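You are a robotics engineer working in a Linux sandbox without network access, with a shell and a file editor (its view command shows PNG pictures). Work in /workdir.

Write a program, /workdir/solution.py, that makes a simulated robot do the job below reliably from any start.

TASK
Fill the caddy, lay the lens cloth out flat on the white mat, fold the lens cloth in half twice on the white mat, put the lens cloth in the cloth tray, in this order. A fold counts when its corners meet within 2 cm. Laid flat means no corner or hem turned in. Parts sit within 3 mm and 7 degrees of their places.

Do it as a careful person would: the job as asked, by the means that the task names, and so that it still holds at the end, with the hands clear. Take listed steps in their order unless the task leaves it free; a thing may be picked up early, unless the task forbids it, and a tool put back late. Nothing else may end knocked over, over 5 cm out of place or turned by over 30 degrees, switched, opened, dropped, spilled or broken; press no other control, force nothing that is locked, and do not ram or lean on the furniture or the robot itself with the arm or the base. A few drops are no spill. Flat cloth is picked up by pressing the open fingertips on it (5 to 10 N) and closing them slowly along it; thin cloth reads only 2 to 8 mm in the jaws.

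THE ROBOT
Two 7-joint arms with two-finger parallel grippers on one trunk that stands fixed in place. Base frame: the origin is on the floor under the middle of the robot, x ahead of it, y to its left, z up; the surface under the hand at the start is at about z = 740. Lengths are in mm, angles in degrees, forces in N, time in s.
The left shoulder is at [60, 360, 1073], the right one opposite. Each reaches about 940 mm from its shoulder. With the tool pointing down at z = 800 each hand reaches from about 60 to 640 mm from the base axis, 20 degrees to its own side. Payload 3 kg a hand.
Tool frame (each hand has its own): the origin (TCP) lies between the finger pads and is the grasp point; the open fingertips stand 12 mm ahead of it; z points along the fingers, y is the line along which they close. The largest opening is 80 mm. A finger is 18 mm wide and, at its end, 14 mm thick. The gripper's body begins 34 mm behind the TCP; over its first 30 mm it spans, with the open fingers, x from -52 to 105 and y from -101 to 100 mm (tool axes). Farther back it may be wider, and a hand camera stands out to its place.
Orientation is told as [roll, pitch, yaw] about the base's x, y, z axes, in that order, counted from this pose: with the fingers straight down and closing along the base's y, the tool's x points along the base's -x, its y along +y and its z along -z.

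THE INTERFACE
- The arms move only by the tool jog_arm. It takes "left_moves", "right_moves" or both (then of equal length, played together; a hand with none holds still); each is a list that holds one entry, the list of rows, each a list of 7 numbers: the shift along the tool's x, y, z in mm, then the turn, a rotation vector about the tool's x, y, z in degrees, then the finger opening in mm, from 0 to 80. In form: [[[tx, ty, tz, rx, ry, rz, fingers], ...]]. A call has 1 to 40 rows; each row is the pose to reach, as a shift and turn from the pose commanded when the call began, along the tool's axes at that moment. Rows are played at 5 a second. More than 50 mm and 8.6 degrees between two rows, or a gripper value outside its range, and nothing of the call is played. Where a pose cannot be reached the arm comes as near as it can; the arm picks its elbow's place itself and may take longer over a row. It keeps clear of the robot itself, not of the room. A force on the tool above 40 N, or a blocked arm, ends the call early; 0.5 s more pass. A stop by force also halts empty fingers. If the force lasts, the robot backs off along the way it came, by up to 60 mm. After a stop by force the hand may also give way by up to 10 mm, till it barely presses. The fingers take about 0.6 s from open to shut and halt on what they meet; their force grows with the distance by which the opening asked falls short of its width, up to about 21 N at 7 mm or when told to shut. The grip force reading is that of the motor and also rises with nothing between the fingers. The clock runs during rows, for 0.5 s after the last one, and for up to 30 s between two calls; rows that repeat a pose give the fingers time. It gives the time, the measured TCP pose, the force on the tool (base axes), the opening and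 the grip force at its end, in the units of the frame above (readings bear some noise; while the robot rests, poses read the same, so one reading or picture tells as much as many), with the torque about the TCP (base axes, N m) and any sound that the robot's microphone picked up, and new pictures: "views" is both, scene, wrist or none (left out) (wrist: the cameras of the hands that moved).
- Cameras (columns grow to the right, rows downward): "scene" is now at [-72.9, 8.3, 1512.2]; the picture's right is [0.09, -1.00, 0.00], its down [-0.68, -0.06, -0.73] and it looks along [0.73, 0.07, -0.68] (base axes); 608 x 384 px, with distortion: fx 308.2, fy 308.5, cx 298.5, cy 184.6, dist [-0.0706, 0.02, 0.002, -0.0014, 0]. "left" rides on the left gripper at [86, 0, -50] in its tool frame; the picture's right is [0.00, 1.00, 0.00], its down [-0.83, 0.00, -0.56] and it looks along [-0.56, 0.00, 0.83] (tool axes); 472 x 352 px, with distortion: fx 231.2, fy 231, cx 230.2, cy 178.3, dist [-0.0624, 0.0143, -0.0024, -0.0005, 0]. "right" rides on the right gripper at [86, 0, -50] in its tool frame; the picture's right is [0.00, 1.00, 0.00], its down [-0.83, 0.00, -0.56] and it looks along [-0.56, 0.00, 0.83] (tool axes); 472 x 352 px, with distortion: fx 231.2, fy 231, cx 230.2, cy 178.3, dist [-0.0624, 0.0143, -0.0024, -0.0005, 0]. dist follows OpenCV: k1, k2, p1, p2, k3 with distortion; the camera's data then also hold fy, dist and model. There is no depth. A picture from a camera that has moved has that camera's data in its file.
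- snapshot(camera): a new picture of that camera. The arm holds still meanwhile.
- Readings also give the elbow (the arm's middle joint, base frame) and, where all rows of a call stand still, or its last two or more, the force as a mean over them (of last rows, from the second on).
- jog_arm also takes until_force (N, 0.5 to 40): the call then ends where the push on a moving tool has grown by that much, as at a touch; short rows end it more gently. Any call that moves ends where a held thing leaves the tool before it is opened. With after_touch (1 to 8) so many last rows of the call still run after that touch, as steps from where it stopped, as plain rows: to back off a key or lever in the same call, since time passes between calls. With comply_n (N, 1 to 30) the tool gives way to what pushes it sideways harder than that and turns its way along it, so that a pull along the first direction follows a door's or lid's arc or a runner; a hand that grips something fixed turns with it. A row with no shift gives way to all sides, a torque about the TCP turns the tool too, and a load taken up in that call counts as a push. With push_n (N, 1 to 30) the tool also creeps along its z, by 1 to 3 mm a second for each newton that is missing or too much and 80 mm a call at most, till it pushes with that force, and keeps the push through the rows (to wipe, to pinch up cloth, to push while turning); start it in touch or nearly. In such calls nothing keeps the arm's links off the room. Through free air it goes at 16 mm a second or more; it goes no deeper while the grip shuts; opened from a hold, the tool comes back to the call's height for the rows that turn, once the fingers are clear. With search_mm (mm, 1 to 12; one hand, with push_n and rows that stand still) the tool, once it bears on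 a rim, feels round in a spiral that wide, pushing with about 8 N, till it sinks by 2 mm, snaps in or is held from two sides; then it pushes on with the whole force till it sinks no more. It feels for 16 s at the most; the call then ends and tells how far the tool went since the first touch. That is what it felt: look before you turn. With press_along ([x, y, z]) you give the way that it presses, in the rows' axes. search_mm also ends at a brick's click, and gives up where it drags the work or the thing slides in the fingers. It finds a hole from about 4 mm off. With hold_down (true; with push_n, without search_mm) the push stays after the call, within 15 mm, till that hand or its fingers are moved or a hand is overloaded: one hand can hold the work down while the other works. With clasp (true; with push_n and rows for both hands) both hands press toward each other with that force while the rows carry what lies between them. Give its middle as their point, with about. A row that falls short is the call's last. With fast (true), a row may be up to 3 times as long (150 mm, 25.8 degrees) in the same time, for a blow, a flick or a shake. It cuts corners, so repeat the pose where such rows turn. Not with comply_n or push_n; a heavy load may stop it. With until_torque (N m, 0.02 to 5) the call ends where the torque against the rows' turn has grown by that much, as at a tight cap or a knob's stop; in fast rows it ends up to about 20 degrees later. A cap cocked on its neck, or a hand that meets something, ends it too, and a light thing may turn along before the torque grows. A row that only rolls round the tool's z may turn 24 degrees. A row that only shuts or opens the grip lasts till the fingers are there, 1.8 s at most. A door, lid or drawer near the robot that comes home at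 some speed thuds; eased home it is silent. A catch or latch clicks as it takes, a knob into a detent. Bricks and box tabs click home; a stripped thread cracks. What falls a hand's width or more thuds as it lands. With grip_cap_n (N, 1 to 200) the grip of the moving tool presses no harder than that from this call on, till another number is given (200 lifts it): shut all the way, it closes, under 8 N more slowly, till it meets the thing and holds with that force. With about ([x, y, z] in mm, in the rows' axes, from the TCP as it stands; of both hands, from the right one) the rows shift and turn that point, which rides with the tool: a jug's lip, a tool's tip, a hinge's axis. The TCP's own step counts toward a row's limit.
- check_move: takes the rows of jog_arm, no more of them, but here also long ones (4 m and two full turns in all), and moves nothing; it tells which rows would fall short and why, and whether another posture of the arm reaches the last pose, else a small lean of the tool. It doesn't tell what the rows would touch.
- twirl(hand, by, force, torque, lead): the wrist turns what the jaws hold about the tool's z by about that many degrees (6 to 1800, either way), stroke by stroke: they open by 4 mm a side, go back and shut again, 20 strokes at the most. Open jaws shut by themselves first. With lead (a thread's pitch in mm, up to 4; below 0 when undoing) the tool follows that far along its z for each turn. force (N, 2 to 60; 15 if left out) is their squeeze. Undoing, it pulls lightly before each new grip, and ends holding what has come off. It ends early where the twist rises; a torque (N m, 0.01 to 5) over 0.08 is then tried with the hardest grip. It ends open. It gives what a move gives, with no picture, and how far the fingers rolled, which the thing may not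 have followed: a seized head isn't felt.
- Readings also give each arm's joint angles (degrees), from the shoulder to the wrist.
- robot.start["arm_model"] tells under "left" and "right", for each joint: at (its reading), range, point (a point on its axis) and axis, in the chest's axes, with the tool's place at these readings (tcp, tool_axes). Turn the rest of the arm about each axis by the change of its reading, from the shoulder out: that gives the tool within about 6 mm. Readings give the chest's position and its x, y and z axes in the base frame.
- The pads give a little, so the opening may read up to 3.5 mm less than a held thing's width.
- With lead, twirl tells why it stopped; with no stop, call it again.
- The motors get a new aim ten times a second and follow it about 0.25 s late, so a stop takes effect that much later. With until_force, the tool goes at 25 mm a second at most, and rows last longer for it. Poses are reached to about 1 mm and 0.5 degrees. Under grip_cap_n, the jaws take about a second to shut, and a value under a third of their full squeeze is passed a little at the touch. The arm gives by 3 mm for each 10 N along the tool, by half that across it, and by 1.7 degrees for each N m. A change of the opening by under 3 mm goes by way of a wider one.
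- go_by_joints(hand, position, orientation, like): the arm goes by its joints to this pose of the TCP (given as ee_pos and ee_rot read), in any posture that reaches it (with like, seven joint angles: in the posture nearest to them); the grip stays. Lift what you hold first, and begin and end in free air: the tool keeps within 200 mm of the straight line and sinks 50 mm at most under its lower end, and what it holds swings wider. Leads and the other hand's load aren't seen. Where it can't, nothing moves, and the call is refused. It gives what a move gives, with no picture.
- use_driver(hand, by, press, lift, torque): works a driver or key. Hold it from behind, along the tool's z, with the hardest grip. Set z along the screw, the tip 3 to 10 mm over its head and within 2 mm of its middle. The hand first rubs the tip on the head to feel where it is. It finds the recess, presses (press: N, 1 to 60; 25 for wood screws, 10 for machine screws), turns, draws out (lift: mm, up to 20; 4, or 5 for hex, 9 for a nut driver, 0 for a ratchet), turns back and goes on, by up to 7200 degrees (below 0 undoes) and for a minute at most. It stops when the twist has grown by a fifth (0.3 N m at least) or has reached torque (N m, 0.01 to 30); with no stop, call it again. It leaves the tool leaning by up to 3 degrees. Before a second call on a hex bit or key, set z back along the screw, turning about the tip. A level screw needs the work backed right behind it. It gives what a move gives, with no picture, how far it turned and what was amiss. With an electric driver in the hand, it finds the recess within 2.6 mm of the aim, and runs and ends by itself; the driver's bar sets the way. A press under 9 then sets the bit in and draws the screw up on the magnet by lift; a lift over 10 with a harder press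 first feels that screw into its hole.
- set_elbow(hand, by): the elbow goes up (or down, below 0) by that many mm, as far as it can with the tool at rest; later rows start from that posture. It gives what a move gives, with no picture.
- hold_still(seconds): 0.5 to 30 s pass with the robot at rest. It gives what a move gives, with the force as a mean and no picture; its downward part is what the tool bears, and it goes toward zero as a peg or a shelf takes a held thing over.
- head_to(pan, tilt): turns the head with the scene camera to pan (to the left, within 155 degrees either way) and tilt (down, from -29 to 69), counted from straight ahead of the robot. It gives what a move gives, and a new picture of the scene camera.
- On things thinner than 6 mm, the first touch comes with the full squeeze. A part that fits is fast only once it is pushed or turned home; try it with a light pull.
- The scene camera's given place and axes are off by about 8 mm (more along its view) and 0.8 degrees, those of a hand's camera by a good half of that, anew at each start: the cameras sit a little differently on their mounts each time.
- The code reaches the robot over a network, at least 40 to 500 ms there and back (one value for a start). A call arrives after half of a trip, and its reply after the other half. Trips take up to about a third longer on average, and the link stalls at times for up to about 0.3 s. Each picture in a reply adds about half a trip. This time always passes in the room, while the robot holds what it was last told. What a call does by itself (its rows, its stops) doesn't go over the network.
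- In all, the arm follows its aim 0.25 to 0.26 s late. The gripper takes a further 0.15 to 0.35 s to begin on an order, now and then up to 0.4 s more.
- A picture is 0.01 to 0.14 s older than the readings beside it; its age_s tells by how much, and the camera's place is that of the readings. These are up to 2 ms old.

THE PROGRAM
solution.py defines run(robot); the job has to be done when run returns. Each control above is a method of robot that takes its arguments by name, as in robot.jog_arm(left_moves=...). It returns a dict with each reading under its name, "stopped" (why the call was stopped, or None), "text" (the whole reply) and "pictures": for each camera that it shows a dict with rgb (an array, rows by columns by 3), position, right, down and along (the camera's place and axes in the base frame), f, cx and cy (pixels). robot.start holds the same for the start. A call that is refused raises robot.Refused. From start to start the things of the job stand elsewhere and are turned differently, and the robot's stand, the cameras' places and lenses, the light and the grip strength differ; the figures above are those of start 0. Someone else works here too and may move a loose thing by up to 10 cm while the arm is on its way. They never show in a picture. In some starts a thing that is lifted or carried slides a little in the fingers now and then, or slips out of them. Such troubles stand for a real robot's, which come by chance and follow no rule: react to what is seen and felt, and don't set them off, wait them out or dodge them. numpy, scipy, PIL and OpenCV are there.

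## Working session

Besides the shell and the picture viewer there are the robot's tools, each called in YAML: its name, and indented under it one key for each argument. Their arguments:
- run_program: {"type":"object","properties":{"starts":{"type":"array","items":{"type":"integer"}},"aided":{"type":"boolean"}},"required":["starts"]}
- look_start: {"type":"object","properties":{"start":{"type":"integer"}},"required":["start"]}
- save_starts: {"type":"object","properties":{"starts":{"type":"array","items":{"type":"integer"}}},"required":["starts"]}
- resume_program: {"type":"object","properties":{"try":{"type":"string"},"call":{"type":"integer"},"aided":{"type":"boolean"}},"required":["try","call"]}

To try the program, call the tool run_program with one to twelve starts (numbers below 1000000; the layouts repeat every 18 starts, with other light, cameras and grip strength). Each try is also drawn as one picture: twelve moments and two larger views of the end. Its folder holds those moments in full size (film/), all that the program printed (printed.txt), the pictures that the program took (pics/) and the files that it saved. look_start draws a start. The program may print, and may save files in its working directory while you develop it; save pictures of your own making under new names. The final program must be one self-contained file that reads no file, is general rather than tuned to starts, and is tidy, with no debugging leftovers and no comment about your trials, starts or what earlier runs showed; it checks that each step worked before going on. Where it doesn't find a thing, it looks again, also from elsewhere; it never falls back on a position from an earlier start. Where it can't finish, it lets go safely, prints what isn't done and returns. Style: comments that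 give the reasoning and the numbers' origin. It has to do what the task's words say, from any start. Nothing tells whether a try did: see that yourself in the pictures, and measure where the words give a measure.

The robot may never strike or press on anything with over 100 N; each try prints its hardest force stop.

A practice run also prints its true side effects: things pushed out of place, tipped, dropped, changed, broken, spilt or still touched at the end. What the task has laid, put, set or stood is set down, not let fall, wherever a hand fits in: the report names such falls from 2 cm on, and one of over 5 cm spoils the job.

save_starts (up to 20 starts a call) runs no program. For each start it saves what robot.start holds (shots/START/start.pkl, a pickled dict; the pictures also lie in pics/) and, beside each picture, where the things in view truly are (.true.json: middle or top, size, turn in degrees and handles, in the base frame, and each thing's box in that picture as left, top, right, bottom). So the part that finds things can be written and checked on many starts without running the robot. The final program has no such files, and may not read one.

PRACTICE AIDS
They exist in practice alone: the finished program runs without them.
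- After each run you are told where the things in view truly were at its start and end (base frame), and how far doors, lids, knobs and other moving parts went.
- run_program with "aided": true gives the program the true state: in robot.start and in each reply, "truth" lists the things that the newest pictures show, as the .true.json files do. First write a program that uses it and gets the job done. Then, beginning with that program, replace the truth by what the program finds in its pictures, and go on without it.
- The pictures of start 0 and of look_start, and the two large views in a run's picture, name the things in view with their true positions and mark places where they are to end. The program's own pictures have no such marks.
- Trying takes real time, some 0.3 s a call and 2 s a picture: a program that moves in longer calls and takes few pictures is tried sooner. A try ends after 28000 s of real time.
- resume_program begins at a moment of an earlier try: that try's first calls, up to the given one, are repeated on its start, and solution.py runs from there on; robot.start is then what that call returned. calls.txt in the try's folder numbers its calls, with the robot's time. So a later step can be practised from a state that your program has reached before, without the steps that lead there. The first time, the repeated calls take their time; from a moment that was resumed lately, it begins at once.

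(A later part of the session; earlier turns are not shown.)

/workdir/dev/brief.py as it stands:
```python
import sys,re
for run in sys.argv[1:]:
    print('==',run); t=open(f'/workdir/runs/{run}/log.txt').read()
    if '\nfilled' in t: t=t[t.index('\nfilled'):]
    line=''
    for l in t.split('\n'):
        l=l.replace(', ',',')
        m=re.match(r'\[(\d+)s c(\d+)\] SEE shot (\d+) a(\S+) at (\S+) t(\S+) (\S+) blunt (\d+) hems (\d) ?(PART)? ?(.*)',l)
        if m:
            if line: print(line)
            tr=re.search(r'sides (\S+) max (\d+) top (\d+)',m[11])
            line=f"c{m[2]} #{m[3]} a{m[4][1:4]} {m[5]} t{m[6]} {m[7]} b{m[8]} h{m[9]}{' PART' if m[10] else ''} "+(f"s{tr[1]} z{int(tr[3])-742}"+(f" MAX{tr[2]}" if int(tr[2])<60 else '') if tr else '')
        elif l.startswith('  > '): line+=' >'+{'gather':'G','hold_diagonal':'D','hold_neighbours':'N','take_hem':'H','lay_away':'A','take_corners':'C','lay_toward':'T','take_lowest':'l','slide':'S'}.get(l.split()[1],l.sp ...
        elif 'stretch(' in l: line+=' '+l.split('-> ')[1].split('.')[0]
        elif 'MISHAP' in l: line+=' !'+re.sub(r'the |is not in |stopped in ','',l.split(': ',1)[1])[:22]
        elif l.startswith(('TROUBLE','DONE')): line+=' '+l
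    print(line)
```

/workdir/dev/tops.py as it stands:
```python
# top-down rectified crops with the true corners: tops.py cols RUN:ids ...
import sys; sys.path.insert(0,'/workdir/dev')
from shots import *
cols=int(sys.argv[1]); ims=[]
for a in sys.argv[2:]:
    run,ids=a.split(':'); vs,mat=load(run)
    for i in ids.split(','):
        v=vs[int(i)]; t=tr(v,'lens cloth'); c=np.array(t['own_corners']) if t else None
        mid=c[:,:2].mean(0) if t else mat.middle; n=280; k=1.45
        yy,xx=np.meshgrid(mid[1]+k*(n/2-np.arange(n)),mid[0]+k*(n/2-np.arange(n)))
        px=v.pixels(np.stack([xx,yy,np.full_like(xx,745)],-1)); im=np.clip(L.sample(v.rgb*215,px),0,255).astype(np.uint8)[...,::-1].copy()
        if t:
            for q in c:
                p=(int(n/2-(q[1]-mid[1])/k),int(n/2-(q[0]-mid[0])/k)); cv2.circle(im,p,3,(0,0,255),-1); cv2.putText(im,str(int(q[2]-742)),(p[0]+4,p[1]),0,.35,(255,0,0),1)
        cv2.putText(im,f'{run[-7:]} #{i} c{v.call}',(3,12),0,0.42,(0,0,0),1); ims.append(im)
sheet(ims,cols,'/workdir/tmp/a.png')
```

run_program:
  starts: [0,1,3,4,5,7,8,10,12,13,14,15]
  aided: true

```text
start 0: the program ran to its end; ended at 1014 s after 448 calls; force stops 0; side effects: none; picture: runs/080_start0/film.png
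truly, at the start (base frame, mm): air blower middle [728.0, 377.0, 794.0], turned 11.0 degrees; fluid bottle middle [697.0, 539.0, 782.0], turned 88.0 degrees; swab tube middle [704.0, 437.0, 780.0], turned -103.0 degrees; dust brush middle [677.0, 316.0, 773.0], turned 123.0 degrees; tissue pack middle [609.0, 508.0, 770.0], turned -55.0 degrees; lens cloth middle [636.0, -218.0, 760.0], its own corners [[706.0, -206.0, 741.0], [669.0, -293.0, 753.0], [651.0, -304.0, 744.0], [641.0, -154.0, 741.0]], 22% lying open; white mat top [740.0, 100.0, 742.0], turned -90.0 degrees; clean tray top [850.0, -239.0, 744.0], turned -83.0 degrees; cloth tray middle [850.0, -239.0, 750.0], turned -83.0 degrees
truly, at the end (base frame, mm): air blower middle [809.0, 508.0, 802.0], turned 10.0 degrees; fluid bottle middle [809.0, 453.0, 790.0], turned -107.0 degrees; swab tube middle [809.0, 407.0, 788.0], turned -88.0 degrees; dust brush middle [808.0, 363.0, 781.0], turned 124.0 degrees; tissue pack middle [809.0, 320.0, 778.0], turned 1.0 degrees; lens cloth middle [708.0, 117.0, 771.0], its own corners [[749.0, 120.0, 758.0], [694.0, 53.0, 749.0], [636.0, 56.0, 743.0], [769.0, 82.0, 743.0]], 17% lying open; white mat top [740.0, 100.0, 742.0], turned -90.0 degrees; clean tray top [850.0, -239.0, 744.0], turned -83.0 degrees; caddy middle [809.0, 415.0, 752.0], turned -90.0 degrees; leaflet middle [1070.0, 106.0, 873.0], turned -85.0 degrees; cloth tray middle [850.0, -239.0, 750.0], turned -83.0 degrees
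TROUBLE dev time cap

start 1: the program ran to its end; ended at 955 s after 422 calls; force stops 0; side effects: none; picture: runs/080_start1/film.png
truly, at the start (base frame, mm): air blower middle [585.0, 291.0, 794.0], turned -29.0 degrees; fluid bottle middle [756.0, 276.0, 782.0], turned 165.0 degrees; swab tube middle [618.0, 166.0, 780.0], turned 29.0 degrees; dust brush middle [587.0, 12.0, 773.0], turned -112.0 degrees; tissue pack middle [678.0, 201.0, 770.0], turned -48.0 degrees; lens cloth middle [607.0, -513.0, 756.0], its own corners [[699.0, -506.0, 741.0], [651.0, -594.0, 741.0], [576.0, -590.0, 741.0], [525.0, -395.0, 738.0]], 33% lying open; white mat top [740.0, -200.0, 742.0], turned -90.0 degrees; clean tray top [943.0, -471.0, 744.0], turned -73.0 degrees; caddy middle [810.0, 115.0, 752.0], turned -90.0 degrees
truly, at the end (base frame, mm): air blower middle [810.0, 207.0, 802.0], turned -29.0 degrees; fluid bottle middle [810.0, 152.0, 790.0], turned -75.0 degrees; swab tube middle [810.0, 106.0, 788.0], turned 29.0 degrees; dust brush middle [810.0, 64.0, 781.0], turned -111.0 degrees; tissue pack middle [810.0, 20.0, 778.0], turned 0.0 degrees; lens cloth middle [700.0, -224.0, 749.0], its own corners [[691.0, -361.0, 743.0], [775.0, -347.0, 751.0], [783.0, -82.0, 743.0], [657.0, -110.0, 742.0]], 52% lying open; white mat top [740.0, -200.0, 742.0], turned -90.0 degrees; clean tray top [943.0, -471.0, 744.0], turned -73.0 degrees; caddy middle [810.0, 115.0, 752.0], turned -90.0 degrees; cloth tray middle [943.0, -471.0, 750.0], turned -73.0 degrees; leaflet middle [1080.0, 10.0, 873.0], turned -83.0 degrees
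TROUBLE dev time cap

start 3: the program ran to its end; ended at 287 s after 151 calls; force stops 0; side effects: none; picture: runs/080_start3/film.png
truly, at the start (base frame, mm): air blower middle [641.0, 382.0, 795.0], turned -2.0 degrees; fluid bottle middle [738.0, 602.0, 782.0], turned -110.0 degrees; swab tube middle [682.0, 479.0, 780.0], turned 5.0 degrees; dust brush middle [744.0, 401.0, 773.0], turned -40.0 degrees; tissue pack middle [574.0, 432.0, 770.0], turned 60.0 degrees; lens cloth middle [578.0, -101.0, 754.0], its own corners [[684.0, -131.0, 741.0], [614.0, -177.0, 740.0], [546.0, -177.0, 741.0], [555.0, -40.0, 761.0]], 33% lying open; white mat top [740.0, 200.0, 742.0], turned -90.0 degrees; clean tray top [893.0, -94.0, 744.0], turned -97.0 degrees; cloth tray middle [893.0, -94.0, 750.0], turned -97.0 degrees
truly, at the end (base frame, mm): swab tube middle [808.0, 505.0, 788.0], turned 5.0 degrees; dust brush middle [808.0, 462.0, 781.0], turned -40.0 degrees; tissue pack middle [795.0, 420.0, 783.0], turned 0.0 degrees; lens cloth middle [578.0, -101.0, 754.0], its own corners [[684.0, -131.0, 741.0], [614.0, -177.0, 740.0], [546.0, -177.0, 741.0], [555.0, -40.0, 761.0]], 33% lying open; white mat top [740.0, 200.0, 742.0], turned -90.0 degrees; clean tray top [893.0, -94.0, 744.0], turned -97.0 degrees; cloth tray middle [893.0, -94.0, 750.0], turned -97.0 degrees
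TROUBLE the tissue pack was not found

start 4: the program ran to its end; ended at 513 s after 205 calls; force stops 0; side effects: none; picture: runs/080_start4/film.png
truly, at the start (base frame, mm): air blower middle [726.0, 606.0, 794.0], turned 10.0 degrees; fluid bottle middle [673.0, 489.0, 782.0], turned 8.0 degrees; swab tube middle [738.0, 482.0, 780.0], turned -142.0 degrees; dust brush middle [682.0, 441.0, 773.0], turned -136.0 degrees; tissue pack middle [636.0, 619.0, 770.0], turned -57.0 degrees; lens cloth middle [563.0, -119.0, 739.0], its own corners [[664.0, -95.0, 741.0], [641.0, -195.0, 741.0], [516.0, -175.0, 660.0], [532.0, -23.0, 674.0]], 26% lying open; white mat top [740.0, 200.0, 742.0], turned -90.0 degrees; clean tray top [899.0, -131.0, 744.0], turned -110.0 degrees
truly, at the end (base frame, mm): air blower middle [808.0, 607.0, 802.0], turned 10.0 degrees; fluid bottle middle [808.0, 552.0, 790.0], turned 68.0 degrees; swab tube middle [809.0, 505.0, 788.0], turned -142.0 degrees; dust brush middle [809.0, 462.0, 781.0], turned -136.0 degrees; tissue pack middle [810.0, 420.0, 778.0], turned 1.0 degrees; lens cloth middle [651.0, 230.0, 746.0], its own corners [[708.0, 309.0, 743.0], [709.0, 294.0, 743.0], [709.0, 290.0, 752.0], [703.0, 306.0, 745.0]], 26% lying open; white mat top [740.0, 200.0, 742.0], turned -90.0 degrees; clean tray top [899.0, -131.0, 744.0], turned -110.0 degrees; cloth tray middle [899.0, -131.0, 750.0], turned -110.0 degrees
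TROUBLE the cloth tray is out of reach

start 5: the program ran to its end; ended at 955 s after 398 calls; force stops 0; side effects: none; picture: runs/080_start5/film.png
truly, at the start (base frame, mm): air blower middle [642.0, 668.0, 794.0], turned 35.0 degrees; fluid bottle middle [718.0, 495.0, 782.0], turned -126.0 degrees; swab tube middle [817.0, 311.0, 782.0], turned 170.0 degrees; dust brush middle [635.0, 468.0, 773.0], turned 99.0 degrees; tissue pack middle [720.0, 579.0, 770.0], turned 85.0 degrees; lens cloth middle [632.0, -142.0, 761.0], its own corners [[696.0, -126.0, 741.0], [677.0, -214.0, 749.0], [604.0, -226.0, 750.0], [635.0, -77.0, 741.0]], 21% lying open; white mat top [740.0, 200.0, 742.0], turned -90.0 degrees; clean tray top [903.0, -111.0, 744.0], turned -86.0 degrees
truly, at the end (base frame, mm): air blower middle [809.0, 608.0, 802.0], turned 35.0 degrees; fluid bottle middle [809.0, 554.0, 790.0], turned -141.0 degrees; swab tube middle [809.0, 506.0, 788.0], turned 170.0 degrees; dust brush middle [808.0, 463.0, 781.0], turned 99.0 degrees; tissue pack middle [808.0, 420.0, 778.0], turned 180.0 degrees; lens cloth middle [713.0, 182.0, 763.0], its own corners [[768.0, 182.0, 761.0], [768.0, 126.0, 742.0], [764.0, 152.0, 743.0], [730.0, 233.0, 742.0]], 21% lying open; white mat top [740.0, 200.0, 742.0], turned -90.0 degrees; clean tray top [903.0, -111.0, 744.0], turned -86.0 degrees; caddy middle [808.0, 515.0, 752.0], turned -90.0 degrees; cloth tray middle [903.0, -111.0, 750.0], turned -86.0 degrees; leaflet middle [1043.0, 368.0, 873.0], turned -84.0 degrees
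TROUBLE dev time cap

start 7: the program ran to its end; ended at 354 s after 191 calls; force stops 0; side effects: none; picture: runs/080_start7/film.png
truly, at the start (base frame, mm): air blower middle [581.0, 415.0, 794.0], turned -4.0 degrees; fluid bottle middle [667.0, 441.0, 782.0], turned 36.0 degrees; swab tube middle [772.0, 247.0, 782.0], turned 84.0 degrees; dust brush middle [671.0, 552.0, 773.0], turned -68.0 degrees; tissue pack middle [634.0, 610.0, 770.0], turned -86.0 degrees; lens cloth middle [599.0, -154.0, 755.0], its own corners [[704.0, -166.0, 741.0], [636.0, -226.0, 741.0], [554.0, -212.0, 741.0], [534.0, -21.0, 741.0]], 37% lying open; white mat top [740.0, 200.0, 742.0], turned -90.0 degrees; clean tray top [863.0, -103.0, 744.0], turned -81.0 degrees; cloth tray middle [863.0, -103.0, 750.0], turned -81.0 degrees
truly, at the end (base frame, mm): air blower middle [809.0, 607.0, 802.0], turned -4.0 degrees; fluid bottle middle [809.0, 552.0, 790.0], turned 36.0 degrees; swab tube middle [772.0, 247.0, 782.0], turned 84.0 degrees; tissue pack middle [809.0, 420.0, 778.0], turned 0.0 degrees; lens cloth middle [599.0, -154.0, 755.0], its own corners [[704.0, -166.0, 741.0], [636.0, -226.0, 741.0], [554.0, -212.0, 741.0], [534.0, -21.0, 741.0]], 37% lying open; white mat top [740.0, 200.0, 742.0], turned -90.0 degrees; clean tray top [863.0, -103.0, 744.0], turned -81.0 degrees; leaflet middle [1044.0, 262.0, 873.0], turned -87.0 degrees; caddy middle [809.0, 515.0, 752.0], turned -90.0 degrees; cloth tray middle [863.0, -103.0, 750.0], turned -81.0 degrees
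TROUBLE the swab tube is not in the caddy

start 8: the program ran to its end; ended at 955 s after 423 calls; force stops 0; side effects: none; picture: runs/080_start8/film.png
truly, at the start (base frame, mm): air blower middle [601.0, 465.0, 794.0], turned 105.0 degrees; fluid bottle middle [686.0, 206.0, 784.0], turned 173.0 degrees; swab tube middle [743.0, 206.0, 782.0], turned -7.0 degrees; dust brush middle [746.0, 309.0, 773.0], turned -22.0 degrees; tissue pack middle [614.0, 349.0, 770.0], turned -118.0 degrees; lens cloth middle [613.0, -206.0, 763.0], its own corners [[687.0, -214.0, 741.0], [629.0, -279.0, 741.0], [556.0, -291.0, 764.0], [655.0, -108.0, 741.0]], 24% lying open; white mat top [740.0, 100.0, 742.0], turned -90.0 degrees; clean tray top [931.0, -208.0, 744.0], turned -86.0 degrees
truly, at the end (base frame, mm): air blower middle [809.0, 507.0, 802.0], turned 104.0 degrees; fluid bottle middle [808.0, 452.0, 790.0], turned -143.0 degrees; swab tube middle [807.0, 405.0, 788.0], turned -8.0 degrees; dust brush middle [807.0, 362.0, 781.0], turned -23.0 degrees; tissue pack middle [806.0, 320.0, 778.0], turned -180.0 degrees; lens cloth middle [751.0, 57.0, 761.0], its own corners [[629.0, 103.0, 749.0], [730.0, -7.0, 758.0], [790.0, 76.0, 756.0], [714.0, 73.0, 743.0]], 24% lying open; white mat top [740.0, 100.0, 742.0], turned -90.0 degrees; clean tray top [931.0, -208.0, 744.0], turned -86.0 degrees; leaflet middle [1045.0, 179.0, 873.0], turned -72.0 degrees; caddy middle [807.0, 414.0, 752.0], turned -91.0 degrees; cloth tray middle [931.0, -208.0, 750.0], turned -86.0 degrees
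TROUBLE dev time cap

start 10: the program ran to its end; ended at 655 s after 277 calls; force stops 0; side effects: none; picture: runs/080_start10/film.png
truly, at the start (base frame, mm): air blower middle [677.0, 337.0, 794.0], turned 39.0 degrees; fluid bottle middle [718.0, 195.0, 784.0], turned 62.0 degrees; swab tube middle [607.0, 350.0, 780.0], turned -153.0 degrees; dust brush middle [572.0, 298.0, 773.0], turned -77.0 degrees; tissue pack middle [614.0, 490.0, 770.0], turned 123.0 degrees; lens cloth middle [613.0, -196.0, 759.0], its own corners [[692.0, -184.0, 741.0], [680.0, -259.0, 755.0], [554.0, -280.0, 741.0], [623.0, -133.0, 743.0]], 25% lying open; white mat top [740.0, 100.0, 742.0], turned -90.0 degrees; clean tray top [924.0, -215.0, 744.0], turned -79.0 degrees; caddy middle [810.0, 415.0, 752.0], turned -90.0 degrees
truly, at the end (base frame, mm): air blower middle [809.0, 507.0, 802.0], turned 39.0 degrees; fluid bottle middle [809.0, 452.0, 790.0], turned 77.0 degrees; swab tube middle [810.0, 406.0, 788.0], turned -153.0 degrees; dust brush middle [809.0, 363.0, 781.0], turned -77.0 degrees; tissue pack middle [810.0, 320.0, 778.0], turned -180.0 degrees; lens cloth middle [936.0, -214.0, 753.0], its own corners [[870.0, -162.0, 745.0], [882.0, -170.0, 761.0], [856.0, -174.0, 754.0], [878.0, -131.0, 745.0]], 28% lying open; white mat top [740.0, 100.0, 742.0], turned -90.0 degrees; clean tray top [925.0, -216.0, 744.0], turned -80.0 degrees

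start 12: the program ran to its end; ended at 884 s after 384 calls; force stops 0; side effects: none; picture: runs/080_start12/film.png
truly, at the start (base frame, mm): air blower middle [698.0, 240.0, 796.0], turned 89.0 degrees; fluid bottle middle [718.0, 556.0, 782.0], turned 122.0 degrees; swab tube middle [598.0, 321.0, 780.0], turned -161.0 degrees; dust brush middle [661.0, 500.0, 773.0], turned 132.0 degrees; tissue pack middle [638.0, 395.0, 770.0], turned 136.0 degrees; lens cloth middle [592.0, -195.0, 758.0], its own corners [[662.0, -225.0, 741.0], [593.0, -281.0, 752.0], [543.0, -256.0, 741.0], [636.0, -142.0, 741.0]], 22% lying open; white mat top [740.0, 100.0, 742.0], turned -90.0 degrees; clean tray top [893.0, -227.0, 744.0], turned -73.0 degrees; caddy middle [810.0, 415.0, 752.0], turned -90.0 degrees
truly, at the end (base frame, mm): air blower middle [808.0, 505.0, 802.0], turned 89.0 degrees; fluid bottle middle [809.0, 451.0, 790.0], turned -118.0 degrees; swab tube middle [809.0, 404.0, 788.0], turned -161.0 degrees; dust brush middle [808.0, 361.0, 781.0], turned 131.0 degrees; tissue pack middle [809.0, 318.0, 778.0], turned -179.0 degrees; lens cloth middle [901.0, -227.0, 752.0], its own corners [[815.0, -174.0, 751.0], [830.0, -180.0, 753.0], [847.0, -177.0, 752.0], [831.0, -191.0, 761.0]], 26% lying open; white mat top [740.0, 100.0, 742.0], turned -90.0 degrees; clean tray top [893.0, -228.0, 744.0], turned -73.0 degrees

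start 13: the program ran to its end; ended at 666 s after 281 calls; force stops 0; side effects: none; picture: runs/080_start13/film.png
truly, at the start (base frame, mm): air blower middle [583.0, 677.0, 794.0], turned -127.0 degrees; fluid bottle middle [741.0, 503.0, 782.0], turned -174.0 degrees; swab tube middle [674.0, 491.0, 780.0], turned -142.0 degrees; dust brush middle [605.0, 539.0, 773.0], turned -141.0 degrees; tissue pack middle [674.0, 548.0, 770.0], turned -6.0 degrees; lens cloth middle [558.0, -72.0, 748.0], its own corners [[652.0, -91.0, 741.0], [598.0, -146.0, 740.0], [528.0, -136.0, 692.0], [517.0, 63.0, 727.0]], 30% lying open; white mat top [740.0, 250.0, 742.0], turned -90.0 degrees; clean tray top [836.0, -68.0, 744.0], turned -88.0 degrees; cloth tray middle [836.0, -68.0, 750.0], turned -88.0 degrees; caddy middle [810.0, 565.0, 752.0], turned -90.0 degrees
truly, at the end (base frame, mm): air blower middle [809.0, 658.0, 802.0], turned -128.0 degrees; fluid bottle middle [808.0, 604.0, 790.0], turned 35.0 degrees; swab tube middle [807.0, 557.0, 788.0], turned -143.0 degrees; dust brush middle [808.0, 513.0, 781.0], turned -156.0 degrees; tissue pack middle [808.0, 471.0, 778.0], turned 0.0 degrees; lens cloth middle [846.0, -69.0, 749.0], its own corners [[766.0, -12.0, 745.0], [798.0, -5.0, 748.0], [800.0, -4.0, 748.0], [767.0, -10.0, 745.0]], 26% lying open; white mat top [740.0, 250.0, 742.0], turned -90.0 degrees; clean tray top [837.0, -67.0, 744.0], turned -88.0 degrees

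start 14: the program ran to its end; ended at 359 s after 203 calls; force stops 0; side effects: none; picture: runs/080_start14/film.png
truly, at the start (base frame, mm): air blower middle [608.0, 350.0, 796.0], turned -59.0 degrees; fluid bottle middle [608.0, 483.0, 782.0], turned -17.0 degrees; swab tube middle [623.0, 623.0, 780.0], turned 135.0 degrees; dust brush middle [702.0, 423.0, 773.0], turned -38.0 degrees; tissue pack middle [728.0, 514.0, 770.0], turned 2.0 degrees; lens cloth middle [612.0, -78.0, 759.0], its own corners [[701.0, -104.0, 741.0], [644.0, -161.0, 741.0], [555.0, -154.0, 741.0], [650.0, -49.0, 771.0]], 26% lying open; white mat top [740.0, 200.0, 742.0], turned -90.0 degrees; clean tray top [925.0, -114.0, 744.0], turned -64.0 degrees
truly, at the end (base frame, mm): air blower middle [808.0, 607.0, 802.0], turned -59.0 degrees; fluid bottle middle [809.0, 552.0, 790.0], turned -2.0 degrees; swab tube middle [809.0, 505.0, 788.0], turned 135.0 degrees; dust brush middle [809.0, 463.0, 781.0], turned -38.0 degrees; tissue pack middle [809.0, 420.0, 778.0], turned -1.0 degrees; lens cloth middle [612.0, -78.0, 759.0], its own corners [[701.0, -104.0, 741.0], [644.0, -161.0, 741.0], [555.0, -154.0, 741.0], [650.0, -49.0, 771.0]], 26% lying open; white mat top [740.0, 200.0, 742.0], turned -90.0 degrees; clean tray top [925.0, -114.0, 744.0], turned -64.0 degrees; caddy middle [809.0, 515.0, 752.0], turned -90.0 degrees; leaflet middle [1053.0, 260.0, 873.0], turned -93.0 degrees
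TROUBLE the air blower is not in the caddy

start 15: the program ran to its end; ended at 903 s after 374 calls; force stops 0; side effects: none; picture: runs/080_start15/film.png
truly, at the start (base frame, mm): air blower middle [630.0, 455.0, 794.0], turned 77.0 degrees; fluid bottle middle [603.0, 318.0, 782.0], turned -36.0 degrees; swab tube middle [547.0, 317.0, 780.0], turned -40.0 degrees; dust brush middle [731.0, 546.0, 773.0], turned 77.0 degrees; tissue pack middle [639.0, 193.0, 772.0], turned 1.0 degrees; lens cloth middle [619.0, -207.0, 765.0], its own corners [[698.0, -192.0, 741.0], [678.0, -273.0, 752.0], [564.0, -265.0, 741.0], [623.0, -115.0, 741.0]], 22% lying open; white mat top [740.0, 100.0, 742.0], turned -90.0 degrees; clean tray top [854.0, -208.0, 744.0], turned -87.0 degrees; caddy middle [810.0, 415.0, 752.0], turned -90.0 degrees
truly, at the end (base frame, mm): air blower middle [809.0, 507.0, 802.0], turned 77.0 degrees; fluid bottle middle [809.0, 454.0, 790.0], turned -156.0 degrees; swab tube middle [809.0, 406.0, 788.0], turned -39.0 degrees; dust brush middle [808.0, 364.0, 781.0], turned 137.0 degrees; tissue pack middle [808.0, 321.0, 778.0], turned 0.0 degrees; lens cloth middle [645.0, 79.0, 745.0], its own corners [[763.0, -46.0, 743.0], [532.0, -47.0, 741.0], [518.0, 191.0, 719.0], [771.0, 218.0, 743.0]], 83% lying open; white mat top [740.0, 100.0, 742.0], turned -90.0 degrees; clean tray top [854.0, -208.0, 744.0], turned -87.0 degrees; caddy middle [808.0, 416.0, 752.0], turned -90.0 degrees; cloth tray middle [854.0, -208.0, 750.0], turned -87.0 degrees; leaflet middle [1111.0, 177.0, 873.0], turned -88.0 degrees
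TROUBLE dev time cap
```

resume_program:
  try: "079_start2"
  call: 270
  aided: true

```text
start 2: the program ran to its end; ended at 680 s after 32 calls; force stops 0; side effects: none; picture: runs/081_start2/film.png
truly, at the start (base frame, mm): air blower middle [714.0, 406.0, 794.0], turned 121.0 degrees; fluid bottle middle [716.0, 522.0, 782.0], turned -25.0 degrees; swab tube middle [568.0, 359.0, 780.0], turned -107.0 degrees; dust brush middle [699.0, 295.0, 773.0], turned 11.0 degrees; tissue pack middle [689.0, 217.0, 772.0], turned 107.0 degrees; lens cloth middle [609.0, -196.0, 764.0], its own corners [[689.0, -186.0, 741.0], [662.0, -259.0, 741.0], [588.0, -286.0, 749.0], [614.0, -101.0, 741.0]], 22% lying open; white mat top [740.0, 100.0, 742.0], turned -90.0 degrees; clean tray top [918.0, -220.0, 744.0], turned -67.0 degrees; caddy middle [810.0, 415.0, 752.0], turned -90.0 degrees
truly, at the end (base frame, mm): air blower middle [810.0, 508.0, 802.0], turned 121.0 degrees; fluid bottle middle [809.0, 453.0, 790.0], turned 20.0 degrees; swab tube middle [809.0, 406.0, 788.0], turned -107.0 degrees; dust brush middle [808.0, 364.0, 781.0], turned 12.0 degrees; tissue pack middle [808.0, 321.0, 778.0], turned -180.0 degrees; lens cloth middle [653.0, 129.0, 746.0], its own corners [[711.0, 204.0, 743.0], [718.0, 192.0, 743.0], [698.0, 197.0, 751.0], [699.0, 203.0, 747.0]], 27% lying open; white mat top [740.0, 100.0, 742.0], turned -90.0 degrees; clean tray top [918.0, -220.0, 744.0], turned -67.0 degrees
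```

```bash
cd /workdir; ls -ld --time-style=full-iso runs/08* | awk '{print $7,$9}'
```

```text
02:44:01.336778640 runs/080_start0
02:43:23.292777036 runs/080_start1
02:27:39.000737207 runs/080_start10
02:36:55.864760695 runs/080_start12
02:27:44.880737455 runs/080_start13
02:05:47.248681880 runs/080_start14
02:42:49.128775595 runs/080_start15
02:03:58.388677288 runs/080_start3
02:19:53.048717554 runs/080_start4
02:43:49.596778145 runs/080_start5
02:05:53.252682133 runs/080_start7
02:43:34.344777502 runs/080_start8
03:13:29.756853229 runs/081_start2
```

```bash
cd /workdir; python3 dev/brief.py 080_start{0,1,4,5,8,10,12,13,15}; grep FOUR runs/081_start2/log.txt
```

```text
== 080_start0
c88 #33 a.19 [628,-220] t-31 [172,131] b87 h0 s[83,95,22,150] z60 >G >D >l >l 345 >N 229 >T
c131 #43 a.78 [637,100] t11 [261,271] b60 h3 s[267,247,256,164] z28 >H 233 >A
c147 #44 a.62 [727,78] t0 [196,278] b36 h3 s[262,192,269,163] z20 >H !cloth fingers [0.0,2.0
c156 #45 a.57 [718,74] t2 [179,282] b25 h3 s[260,180,264,165] z21 >G >D >l >l 362 >N 239 >T
c199 #55 a.82 [651,90] t7 [278,271] b39 h3 s[270,268,263,220] z26 >H inf >A
c214 #56 a.76 [735,77] t0 [240,288] b32 h3 s[265,149,269,212] z22 >H 239 >T
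c226 #57 a.74 [638,94] t3 [223,286] b25 h3 s[266,178,257,208] z17 >S
c233 #58 a.91 [726,87] t0 [278,272] b26 h3 s[270,260,257,250] z26 >H 236 >T
c245 #59 a.69 [636,84] t0 [206,290] b22 h3 s[269,154,263,155] z18 >H 236 >A
c261 #60 a.79 [734,87] t0 [238,288] b36 h3 s[269,153,265,204] z31 >H 232 >T
c273 #61 a.71 [637,88] t-1 [207,288] b19 h3 s[267,163,268,148] z17 >S
c280 #62 a.89 [731,83] t0 [272,280] b32 h3 s[268,256,258,230] z29 >G >D >l >l 389 >N 262 >T
c333 #76 a.76 [642,104] t2 [234,280] b23 h3 s[204,260,166,265] z23 >H 238 >A
c347 #77 a.63 [718,70] t7 [199,281] b22 h3 s[195,262,177,266] z18 >H 235 >T
c360 #78 a.71 [637,77] t-1 [207,288] b19 h3 s[156,269,148,274] z16 >S
c367 #79 a.88 [735,81] t0 [260,276] b14 h3 s[242,270,238,266] z14 >H 244 >T
c380 #80 a.67 [629,79] t-3 [213,286] b28 h3 s[106,269,157,275] z15 >S
c387 #81 a.89 [727,79] t1 [276,275] b28 h3 s[241,272,270,264] z17 >H 237 >T
c401 #82 a.71 [641,81] t0 [208,284] b14 h3 s[144,268,145,276] z15 >H 236 >A
c414 #83 a.64 [720,75] t5 [202,278] b27 h3 s[199,261,174,272] z18 >G !cloth fingers [80.2,0.
c422 #84 a.60 [715,75] t4 [185,275] b25 h3 s[166,259,172,271] z22 >G >D >l >l TROUBLE dev time cap
== 080_start1
c90 #34 a.31 [585,-506] t-42 [238,145] b90 h0 s[206,100,75,201] z46 >G >D >l >l 374 >N 245 >T
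c135 #44 a.76 [635,-232] t-5 [254,284] b50 h3 s[159,269,234,273] z16 >H 229 >A
c149 #45 a.74 [702,-208] t0 [222,294] b22 h3 s[169,266,173,271] z27 >H 238 >T !cloth fingers [0.0,2.0
c166 #46 a.36 [746,-196] t40 [186,212] b51 h0 s[64,180,130,88] z49 >G >D >l >l 390 >N !cloth fingers [2.0,0.0
c207 #57 a.39 [640,-131] t-5 [166,373] b159 h0 s[174,182,268,227] z22 >G !cloth fingers [79.9,0.
c215 #58 a.39 [648,-132] t-1 [147,379] b142 h0 s[173,186,268,228] z22 >G >D >l >l 325 >l 331 >l 379 >N !cloth fingers [1.7,0.3
c295 #80 a.24 [699,-244] t39 [187,160] b76 h0 s[206,162,179,223] z43 >G >D >l >l 369 >N 232 >T
c350 #94 a.71 [642,-232] t-2 [226,272] b27 h2 s[235,174,271,199] z30 >H 216 >A
c365 #95 a.70 [726,-219] t-1 [229,277] b39 h3 s[259,183,243,178] z45 >H 232 >T
c377 #96 a.69 [637,-217] t-1 [208,290] b21 h3 s[241,156,270,176] z24 >S
c384 #97 a.82 [730,-215] t0 [266,272] b34 h3 s[250,202,270,260] z32 >H 229 >T
c398 #98 a.67 [631,-216] t-1 [202,288] b23 h3 s[252,110,269,165] z21 >H 239 >A
c412 #99 a.64 [682,-216] t0 [206,286] b38 h3 s[259,182,270,193] z40 >H TROUBLE dev time cap
== 080_start4
c88 #34 a.26 [565,-120] t-22 [208,133] b34 h0 s[164,102,150,153] z48 >G >D >l >l 365 >N 248 >T
c132 #44 a.71 [625,198] t2 [228,297] b55 h3 s[260,203,271,148] z27 >H 237 >A
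c147 #45 a.72 [738,178] t0 [218,278] b22 h3 s[267,188,263,174] z21 >H 235 >T
c161 #46 a.75 [638,191] t4 [226,287] b22 h3 s[275,191,270,148] z26 >S
c168 #47 a.94 [728,184] t0 [278,274] b14 h3 s[266,268,272,276] z10 >fold_first
c181 #48 a.47 [659,180] t0 [140,278] b10 h3 s[275,11,274,8] z12 >fold_second
c198 #49 a.23 [652,225] t9 [141,148] b33 h0 s[6,15,9,18] z25 MAX21 >stow >slide_tray >slide_tray TROUBLE the cloth tray is out of reach
== 080_start5
c87 #33 a.23 [651,-131] t11 [127,189] b58 h0 s[78,90,73,152] z66 >G >D >l >l 313 >l 342 >N !cloth fingers [0.2,1.6
c141 #48 a.37 [651,80] t6 [180,341] b163 h0 s[154,246,249,239] z34 >G >D >l >l 344 >N 224 >T
c184 #58 a.73 [626,197] t0 [250,276] b52 h3 s[163,271,222,264] z16 >H 241 >A
c199 #59 a.77 [747,181] t0 [236,280] b22 h3 s[174,261,184,269] z22 >H 236 >T
c212 #60 a.69 [622,184] t0 [234,278] b40 h3 s[149,268,211,256] z27 >S
c219 #61 a.91 [727,180] t2 [280,272] b20 h3 s[245,265,253,264] z18 >H 237 >T
c231 #62 a.69 [637,183] t-2 [215,291] b28 h3 s[150,268,210,258] z26 >S
c238 #63 a.92 [726,182] t0 [278,274] b18 h3 s[242,265,262,262] z17 >fold_first
c250 #64 a.47 [661,179] t1 [143,278] b17 h3 s[6,269,12,271] z10 >fold_second !cloth fingers [3.0,0.0
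c263 #65 a.41 [664,176] t-2 [139,254] b21 h1 s[6,223,14,227] z26 >G >D >l >l 373 >N 252 >T
c306 #75 a.74 [632,184] t-4 [224,287] b23 h3 s[174,275,173,267] z12 >H 244 >A
c320 #76 a.79 [734,183] t0 [242,280] b24 h3 s[159,266,207,268] z22 >H 235 >T
c332 #77 a.72 [637,181] t-1 [211,288] b19 h3 s[154,271,161,274] z15 >S
c339 #78 a.90 [728,182] t1 [277,274] b23 h3 s[272,273,241,268] z18 >H 239 >T
c351 #79 a.71 [640,180] t-1 [209,284] b18 h3 s[148,272,146,274] z14 >H 234 >A
c364 #80 a.76 [742,180] t2 [225,282] b17 h3 s[159,265,185,270] z24 >H 235 >T
c376 #81 a.70 [640,184] t1 [208,284] b15 h3 s[155,274,148,275] z15 >S
c383 #82 a.86 [724,186] t-1 [276,273] b30 h3 s[277,273,234,265] z22 >G >D >l TROUBLE dev time cap
== 080_start8
c89 #33 a.22 [633,-201] t-5 [124,207] b65 h0 s[110,87,77,209] z65 >G >D >l >l 369 >N 216 >T
c137 #45 a.66 [639,98] t11 [223,271] b35 h1 s[243,135,235,218] z39 >G >D >l >l 361 >N 266 >T
c182 #55 a.79 [653,85] t10 [251,282] b37 h3 s[173,267,223,253] z23 >H 233 >A
c198 #56 a.79 [738,77] t4 [243,285] b25 h3 s[181,258,171,267] z25 >H 235 >T
c211 #57 a.75 [637,90] t2 [225,288] b24 h3 s[154,268,191,268] z16 >S
c218 #58 a.92 [726,82] t0 [278,274] b50 h3 s[275,241,221,267] z19 >H 233 >T
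c232 #59 a.73 [639,88] t3 [223,285] b20 h3 s[143,269,189,272] z16 >H 237 >A
c246 #60 a.80 [741,80] t2 [239,288] b24 h3 s[187,265,160,269] z19 >H 236 >T
c258 #61 a.74 [639,84] t1 [222,287] b21 h3 s[149,271,190,275] z15 >S
c265 #62 a.92 [725,83] t0 [280,276] b52 h3 s[270,246,221,268] z17 >G >D >l >l 372 >N 254 >T
c309 #72 a.73 [629,95] t-1 [222,293] b33 h3 s[164,274,176,260] z19 >H 241 >A
c323 #73 a.74 [737,78] t1 [221,284] b24 h3 s[160,271,162,268] z16 >H 230 >T
c336 #74 a.71 [639,87] t0 [208,284] b20 h3 s[154,273,151,271] z16 >S
c343 #75 a.92 [728,82] t0 [278,278] b52 h3 s[276,244,224,267] z16 >H 232 >T
c356 #76 a.71 [636,88] t3 [216,281] b29 h3 s[201,274,149,251] z27 >H 240 >A
c370 #77 a.74 [740,83] t-1 [220,284] b23 h3 s[159,271,157,266] z16 >H 237 >T
c382 #78 a.75 [638,88] t2 [225,286] b21 h3 s[152,272,193,272] z16 >S
c389 #79 a.92 [726,84] t0 [278,278] b50 h3 s[274,246,228,268] z16 >G >D >l >l TROUBLE dev time cap
== 080_start10
c86 #33 a.23 [607,-213] t-40 [191,164] b91 h0 s[85,77,128,162] z49 >G >D >l >l 364 >N 242 >T
c129 #43 a.67 [619,103] t1 [228,297] b51 h3 s[196,262,132,272] z15 >G >D >l >l 351 >N 227 >T
c178 #55 a.80 [637,91] t0 [240,280] b18 h3 s[203,273,211,269] z13 >H 234 >A
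c192 #56 a.70 [728,73] t4 [223,287] b31 h3 s[188,269,186,270] z39 >H 245 >T
c204 #57 a.75 [637,79] t-2 [231,288] b24 h3 s[150,267,197,273] z15 >S
c211 #58 a.92 [728,80] t1 [278,276] b21 h3 s[262,270,272,267] z14 >fold_first
c223 #59 a.47 [658,78] t-1 [140,287] b34 h3 s[18,268,23,277] z17 >fold_second
c241 #60 a.23 [648,129] t6 [146,142] b28 h0 s[44,35,23,16] z28 MAX44 >stow >slide_tray
c255 #63 a.23 [648,129] t6 [146,142] b28 h0 s[44,35,23,16] z28 MAX44
c264 #64 a.26 [674,-220] t-37 [150,169] b37 h0 s[32,21,26,50] z33 MAX51 >slide_tray DONE c276 650s
== 080_start12
c107 #40 a.20 [595,-198] t42 [158,156] b68 h0 s[86,89,56,147] z56 >G >D >l >l 274 >l 293 >l 334 >l 367 >N 220 >T
c193 #64 a.70 [655,76] t0 [264,246] b52 h0 s[203,228,270,256] z23 >G >D >l >l 375 >N 234 >T
c236 #74 a.78 [648,96] t4 [246,277] b22 h3 s[262,224,269,205] z25 >H 235 >A
c251 #75 a.79 [724,79] t1 [239,286] b24 h3 s[267,202,266,189] z21 >H 232 >T
c264 #76 a.72 [640,83] t-2 [219,282] b20 h3 s[260,142,268,204] z28 >S
c271 #77 a.92 [725,80] t0 [276,274] b22 h3 s[259,251,269,272] z19 >H 228 >T
c284 #78 a.73 [639,75] t-1 [223,276] b18 h3 s[234,143,268,194] z32 >H 237 >A
c299 #79 a.80 [737,73] t3 [235,288] b18 h3 s[271,175,268,189] z23 >H 240 >T
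c312 #80 a.76 [644,87] t1 [223,288] b16 h3 s[269,174,269,194] z23 >S
c319 #81 a.93 [723,81] t0 [276,276] b16 h3 s[264,268,271,273] z11 >fold_first
c331 #82 a.46 [657,83] t-1 [138,276] b12 h3 s[275,14,268,4] z13 >fold_second
c348 #83 a.24 [652,129] t0 [142,152] b28 h0 s[21,29,15,27] z30 MAX34 >stow >slide_tray
c362 #86 a.24 [651,129] t0 [140,152] b28 h0 s[21,29,15,27] z30 MAX34
c371 #87 a.25 [664,-218] t-42 [157,150] b35 h0 s[23,16,17,23] z43 MAX33 >slide_tray DONE c383 879s
== 080_start13
c91 #34 a.28 [546,-61] t42 [157,224] b107 h0 s[205,77,85,202] z50 >G >D >l >l 380 >N 245 >T
c136 #44 a.69 [631,254] t1 [213,282] b26 h3 s[189,264,139,271] z18 >H 227 >A
c150 #45 a.77 [722,220] t4 [233,287] b25 h3 s[183,265,191,268] z29 >H 230 >T
c163 #46 a.74 [641,232] t-2 [226,280] b22 h3 s[185,272,196,273] z33 >S
c170 #47 a.91 [726,228] t-1 [277,276] b22 h3 s[257,265,276,274] z12 >H 243 >T
c182 #48 a.73 [638,231] t-3 [223,286] b24 h3 s[156,272,185,269] z15 >H 231 >A
c195 #49 a.79 [723,223] t4 [237,286] b22 h3 s[172,270,185,265] z29 >H 240 >T
c207 #50 a.73 [641,228] t-3 [221,284] b26 h3 s[155,272,186,271] z16 >S
c214 #51 a.92 [728,229] t-1 [277,274] b18 h3 s[267,260,274,274] z12 >fold_first
c227 #52 a.47 [659,232] t0 [142,274] b14 h3 s[2,273,3,274] z5 >fold_second
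c245 #53 a.25 [652,238] t3 [142,156] b25 h0 s[12,33,3,39] z19 MAX40 >stow >slide_tray
c259 #56 a.25 [653,236] t5 [140,156] b24 h0 s[12,33,3,39] z19 MAX40
c268 #57 a.25 [666,-68] t-31 [157,140] b21 h0 s[2,33,2,34] z33 MAX36 >slide_tray DONE c280 662s
== 080_start15
c91 #33 a.20 [642,-193] t-1 [138,194] b102 h0 s[107,84,114,161] z78 >G >D >l >l 350 >N 215 >T
c138 #44 a.42 [574,166] t-40 [184,346] b172 h0 s[245,224,149,240] z29 >G >D >l >l 349 >N 212 >T
c181 #54 a.64 [619,95] t10 [239,264] b62 h3 s[228,191,261,149] z33 >H 233 >A
c196 #55 a.73 [750,78] t0 [246,286] b42 h3 s[258,184,263,193] z43 >H 240 >T
c208 #56 a.73 [642,81] t-4 [217,287] b27 h3 s[264,181,268,215] z27 >S
c215 #57 a.90 [727,80] t1 [277,272] b24 h3 s[263,256,272,259] z15 >H 240 >T
c227 #58 a.69 [629,95] t5 [215,283] b40 h3 s[250,196,271,130] z24 >H 230 >A
c240 #59 a.54 [720,83] t0 [169,280] b26 h3 s[264,154,261,163] z16 >H !cloth fingers [0.1,3.0
c248 #60 a.51 [721,79] t0 [160,284] b28 h3 s[268,137,261,153] z17 >G >D >l >l 285 >l 271 >l 268 >l 265 !no two opposite corner
c320 #81 a.19 [732,57] t-27 [179,122] b43 h0 s[94,14,101,31] z79 >G >D >l >l 343 >N 218 >T
c365 #91 a.79 [647,82] t4 [276,261] b31 h2 s[258,241,239,255] z31 >H TROUBLE dev time cap
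FOUR pinched #2 c14 x [13, 5, -12, -7] y [-120, -118, 120, 118] z [5, 6, 3, 1] max 240 top 771.0
FOUR hang #5 c19 x [5, 6, -4, -8] y [-8, -14, 18, 2] z [46, 62, 53, 46] max 35 top 932.0
FOUR hang2 #6 c21 x [10, 8, -7, -10] y [-4, -20, 23, 2] z [40, 52, 52, 43] max 46 top 924.0
FOUR laid #7 c23 x [6, 5, -5, -5] y [4, -12, 4, 5] z [1, 1, 8, 3] max 20 top 775.0
FOUR open #10 c27 x [4, 12, -8, -7] y [5, -7, -2, 4] z [1, 1, 9, 5] max 22 top 763.0
FOUR done #12 c32 x [4, 12, -8, -8] y [5, -7, -2, 4] z [1, 1, 9, 5] max 22 top 764.0
```

```bash
cd /workdir && python3 dev/tops.py 6 080_start8:55,56,57,58,74,75 080_start0:56,57,58,62,79,81 080_start5:59,60,61,63,78,82 080_start13:45,46,47,51,52,53
```

```text
(no output)
```

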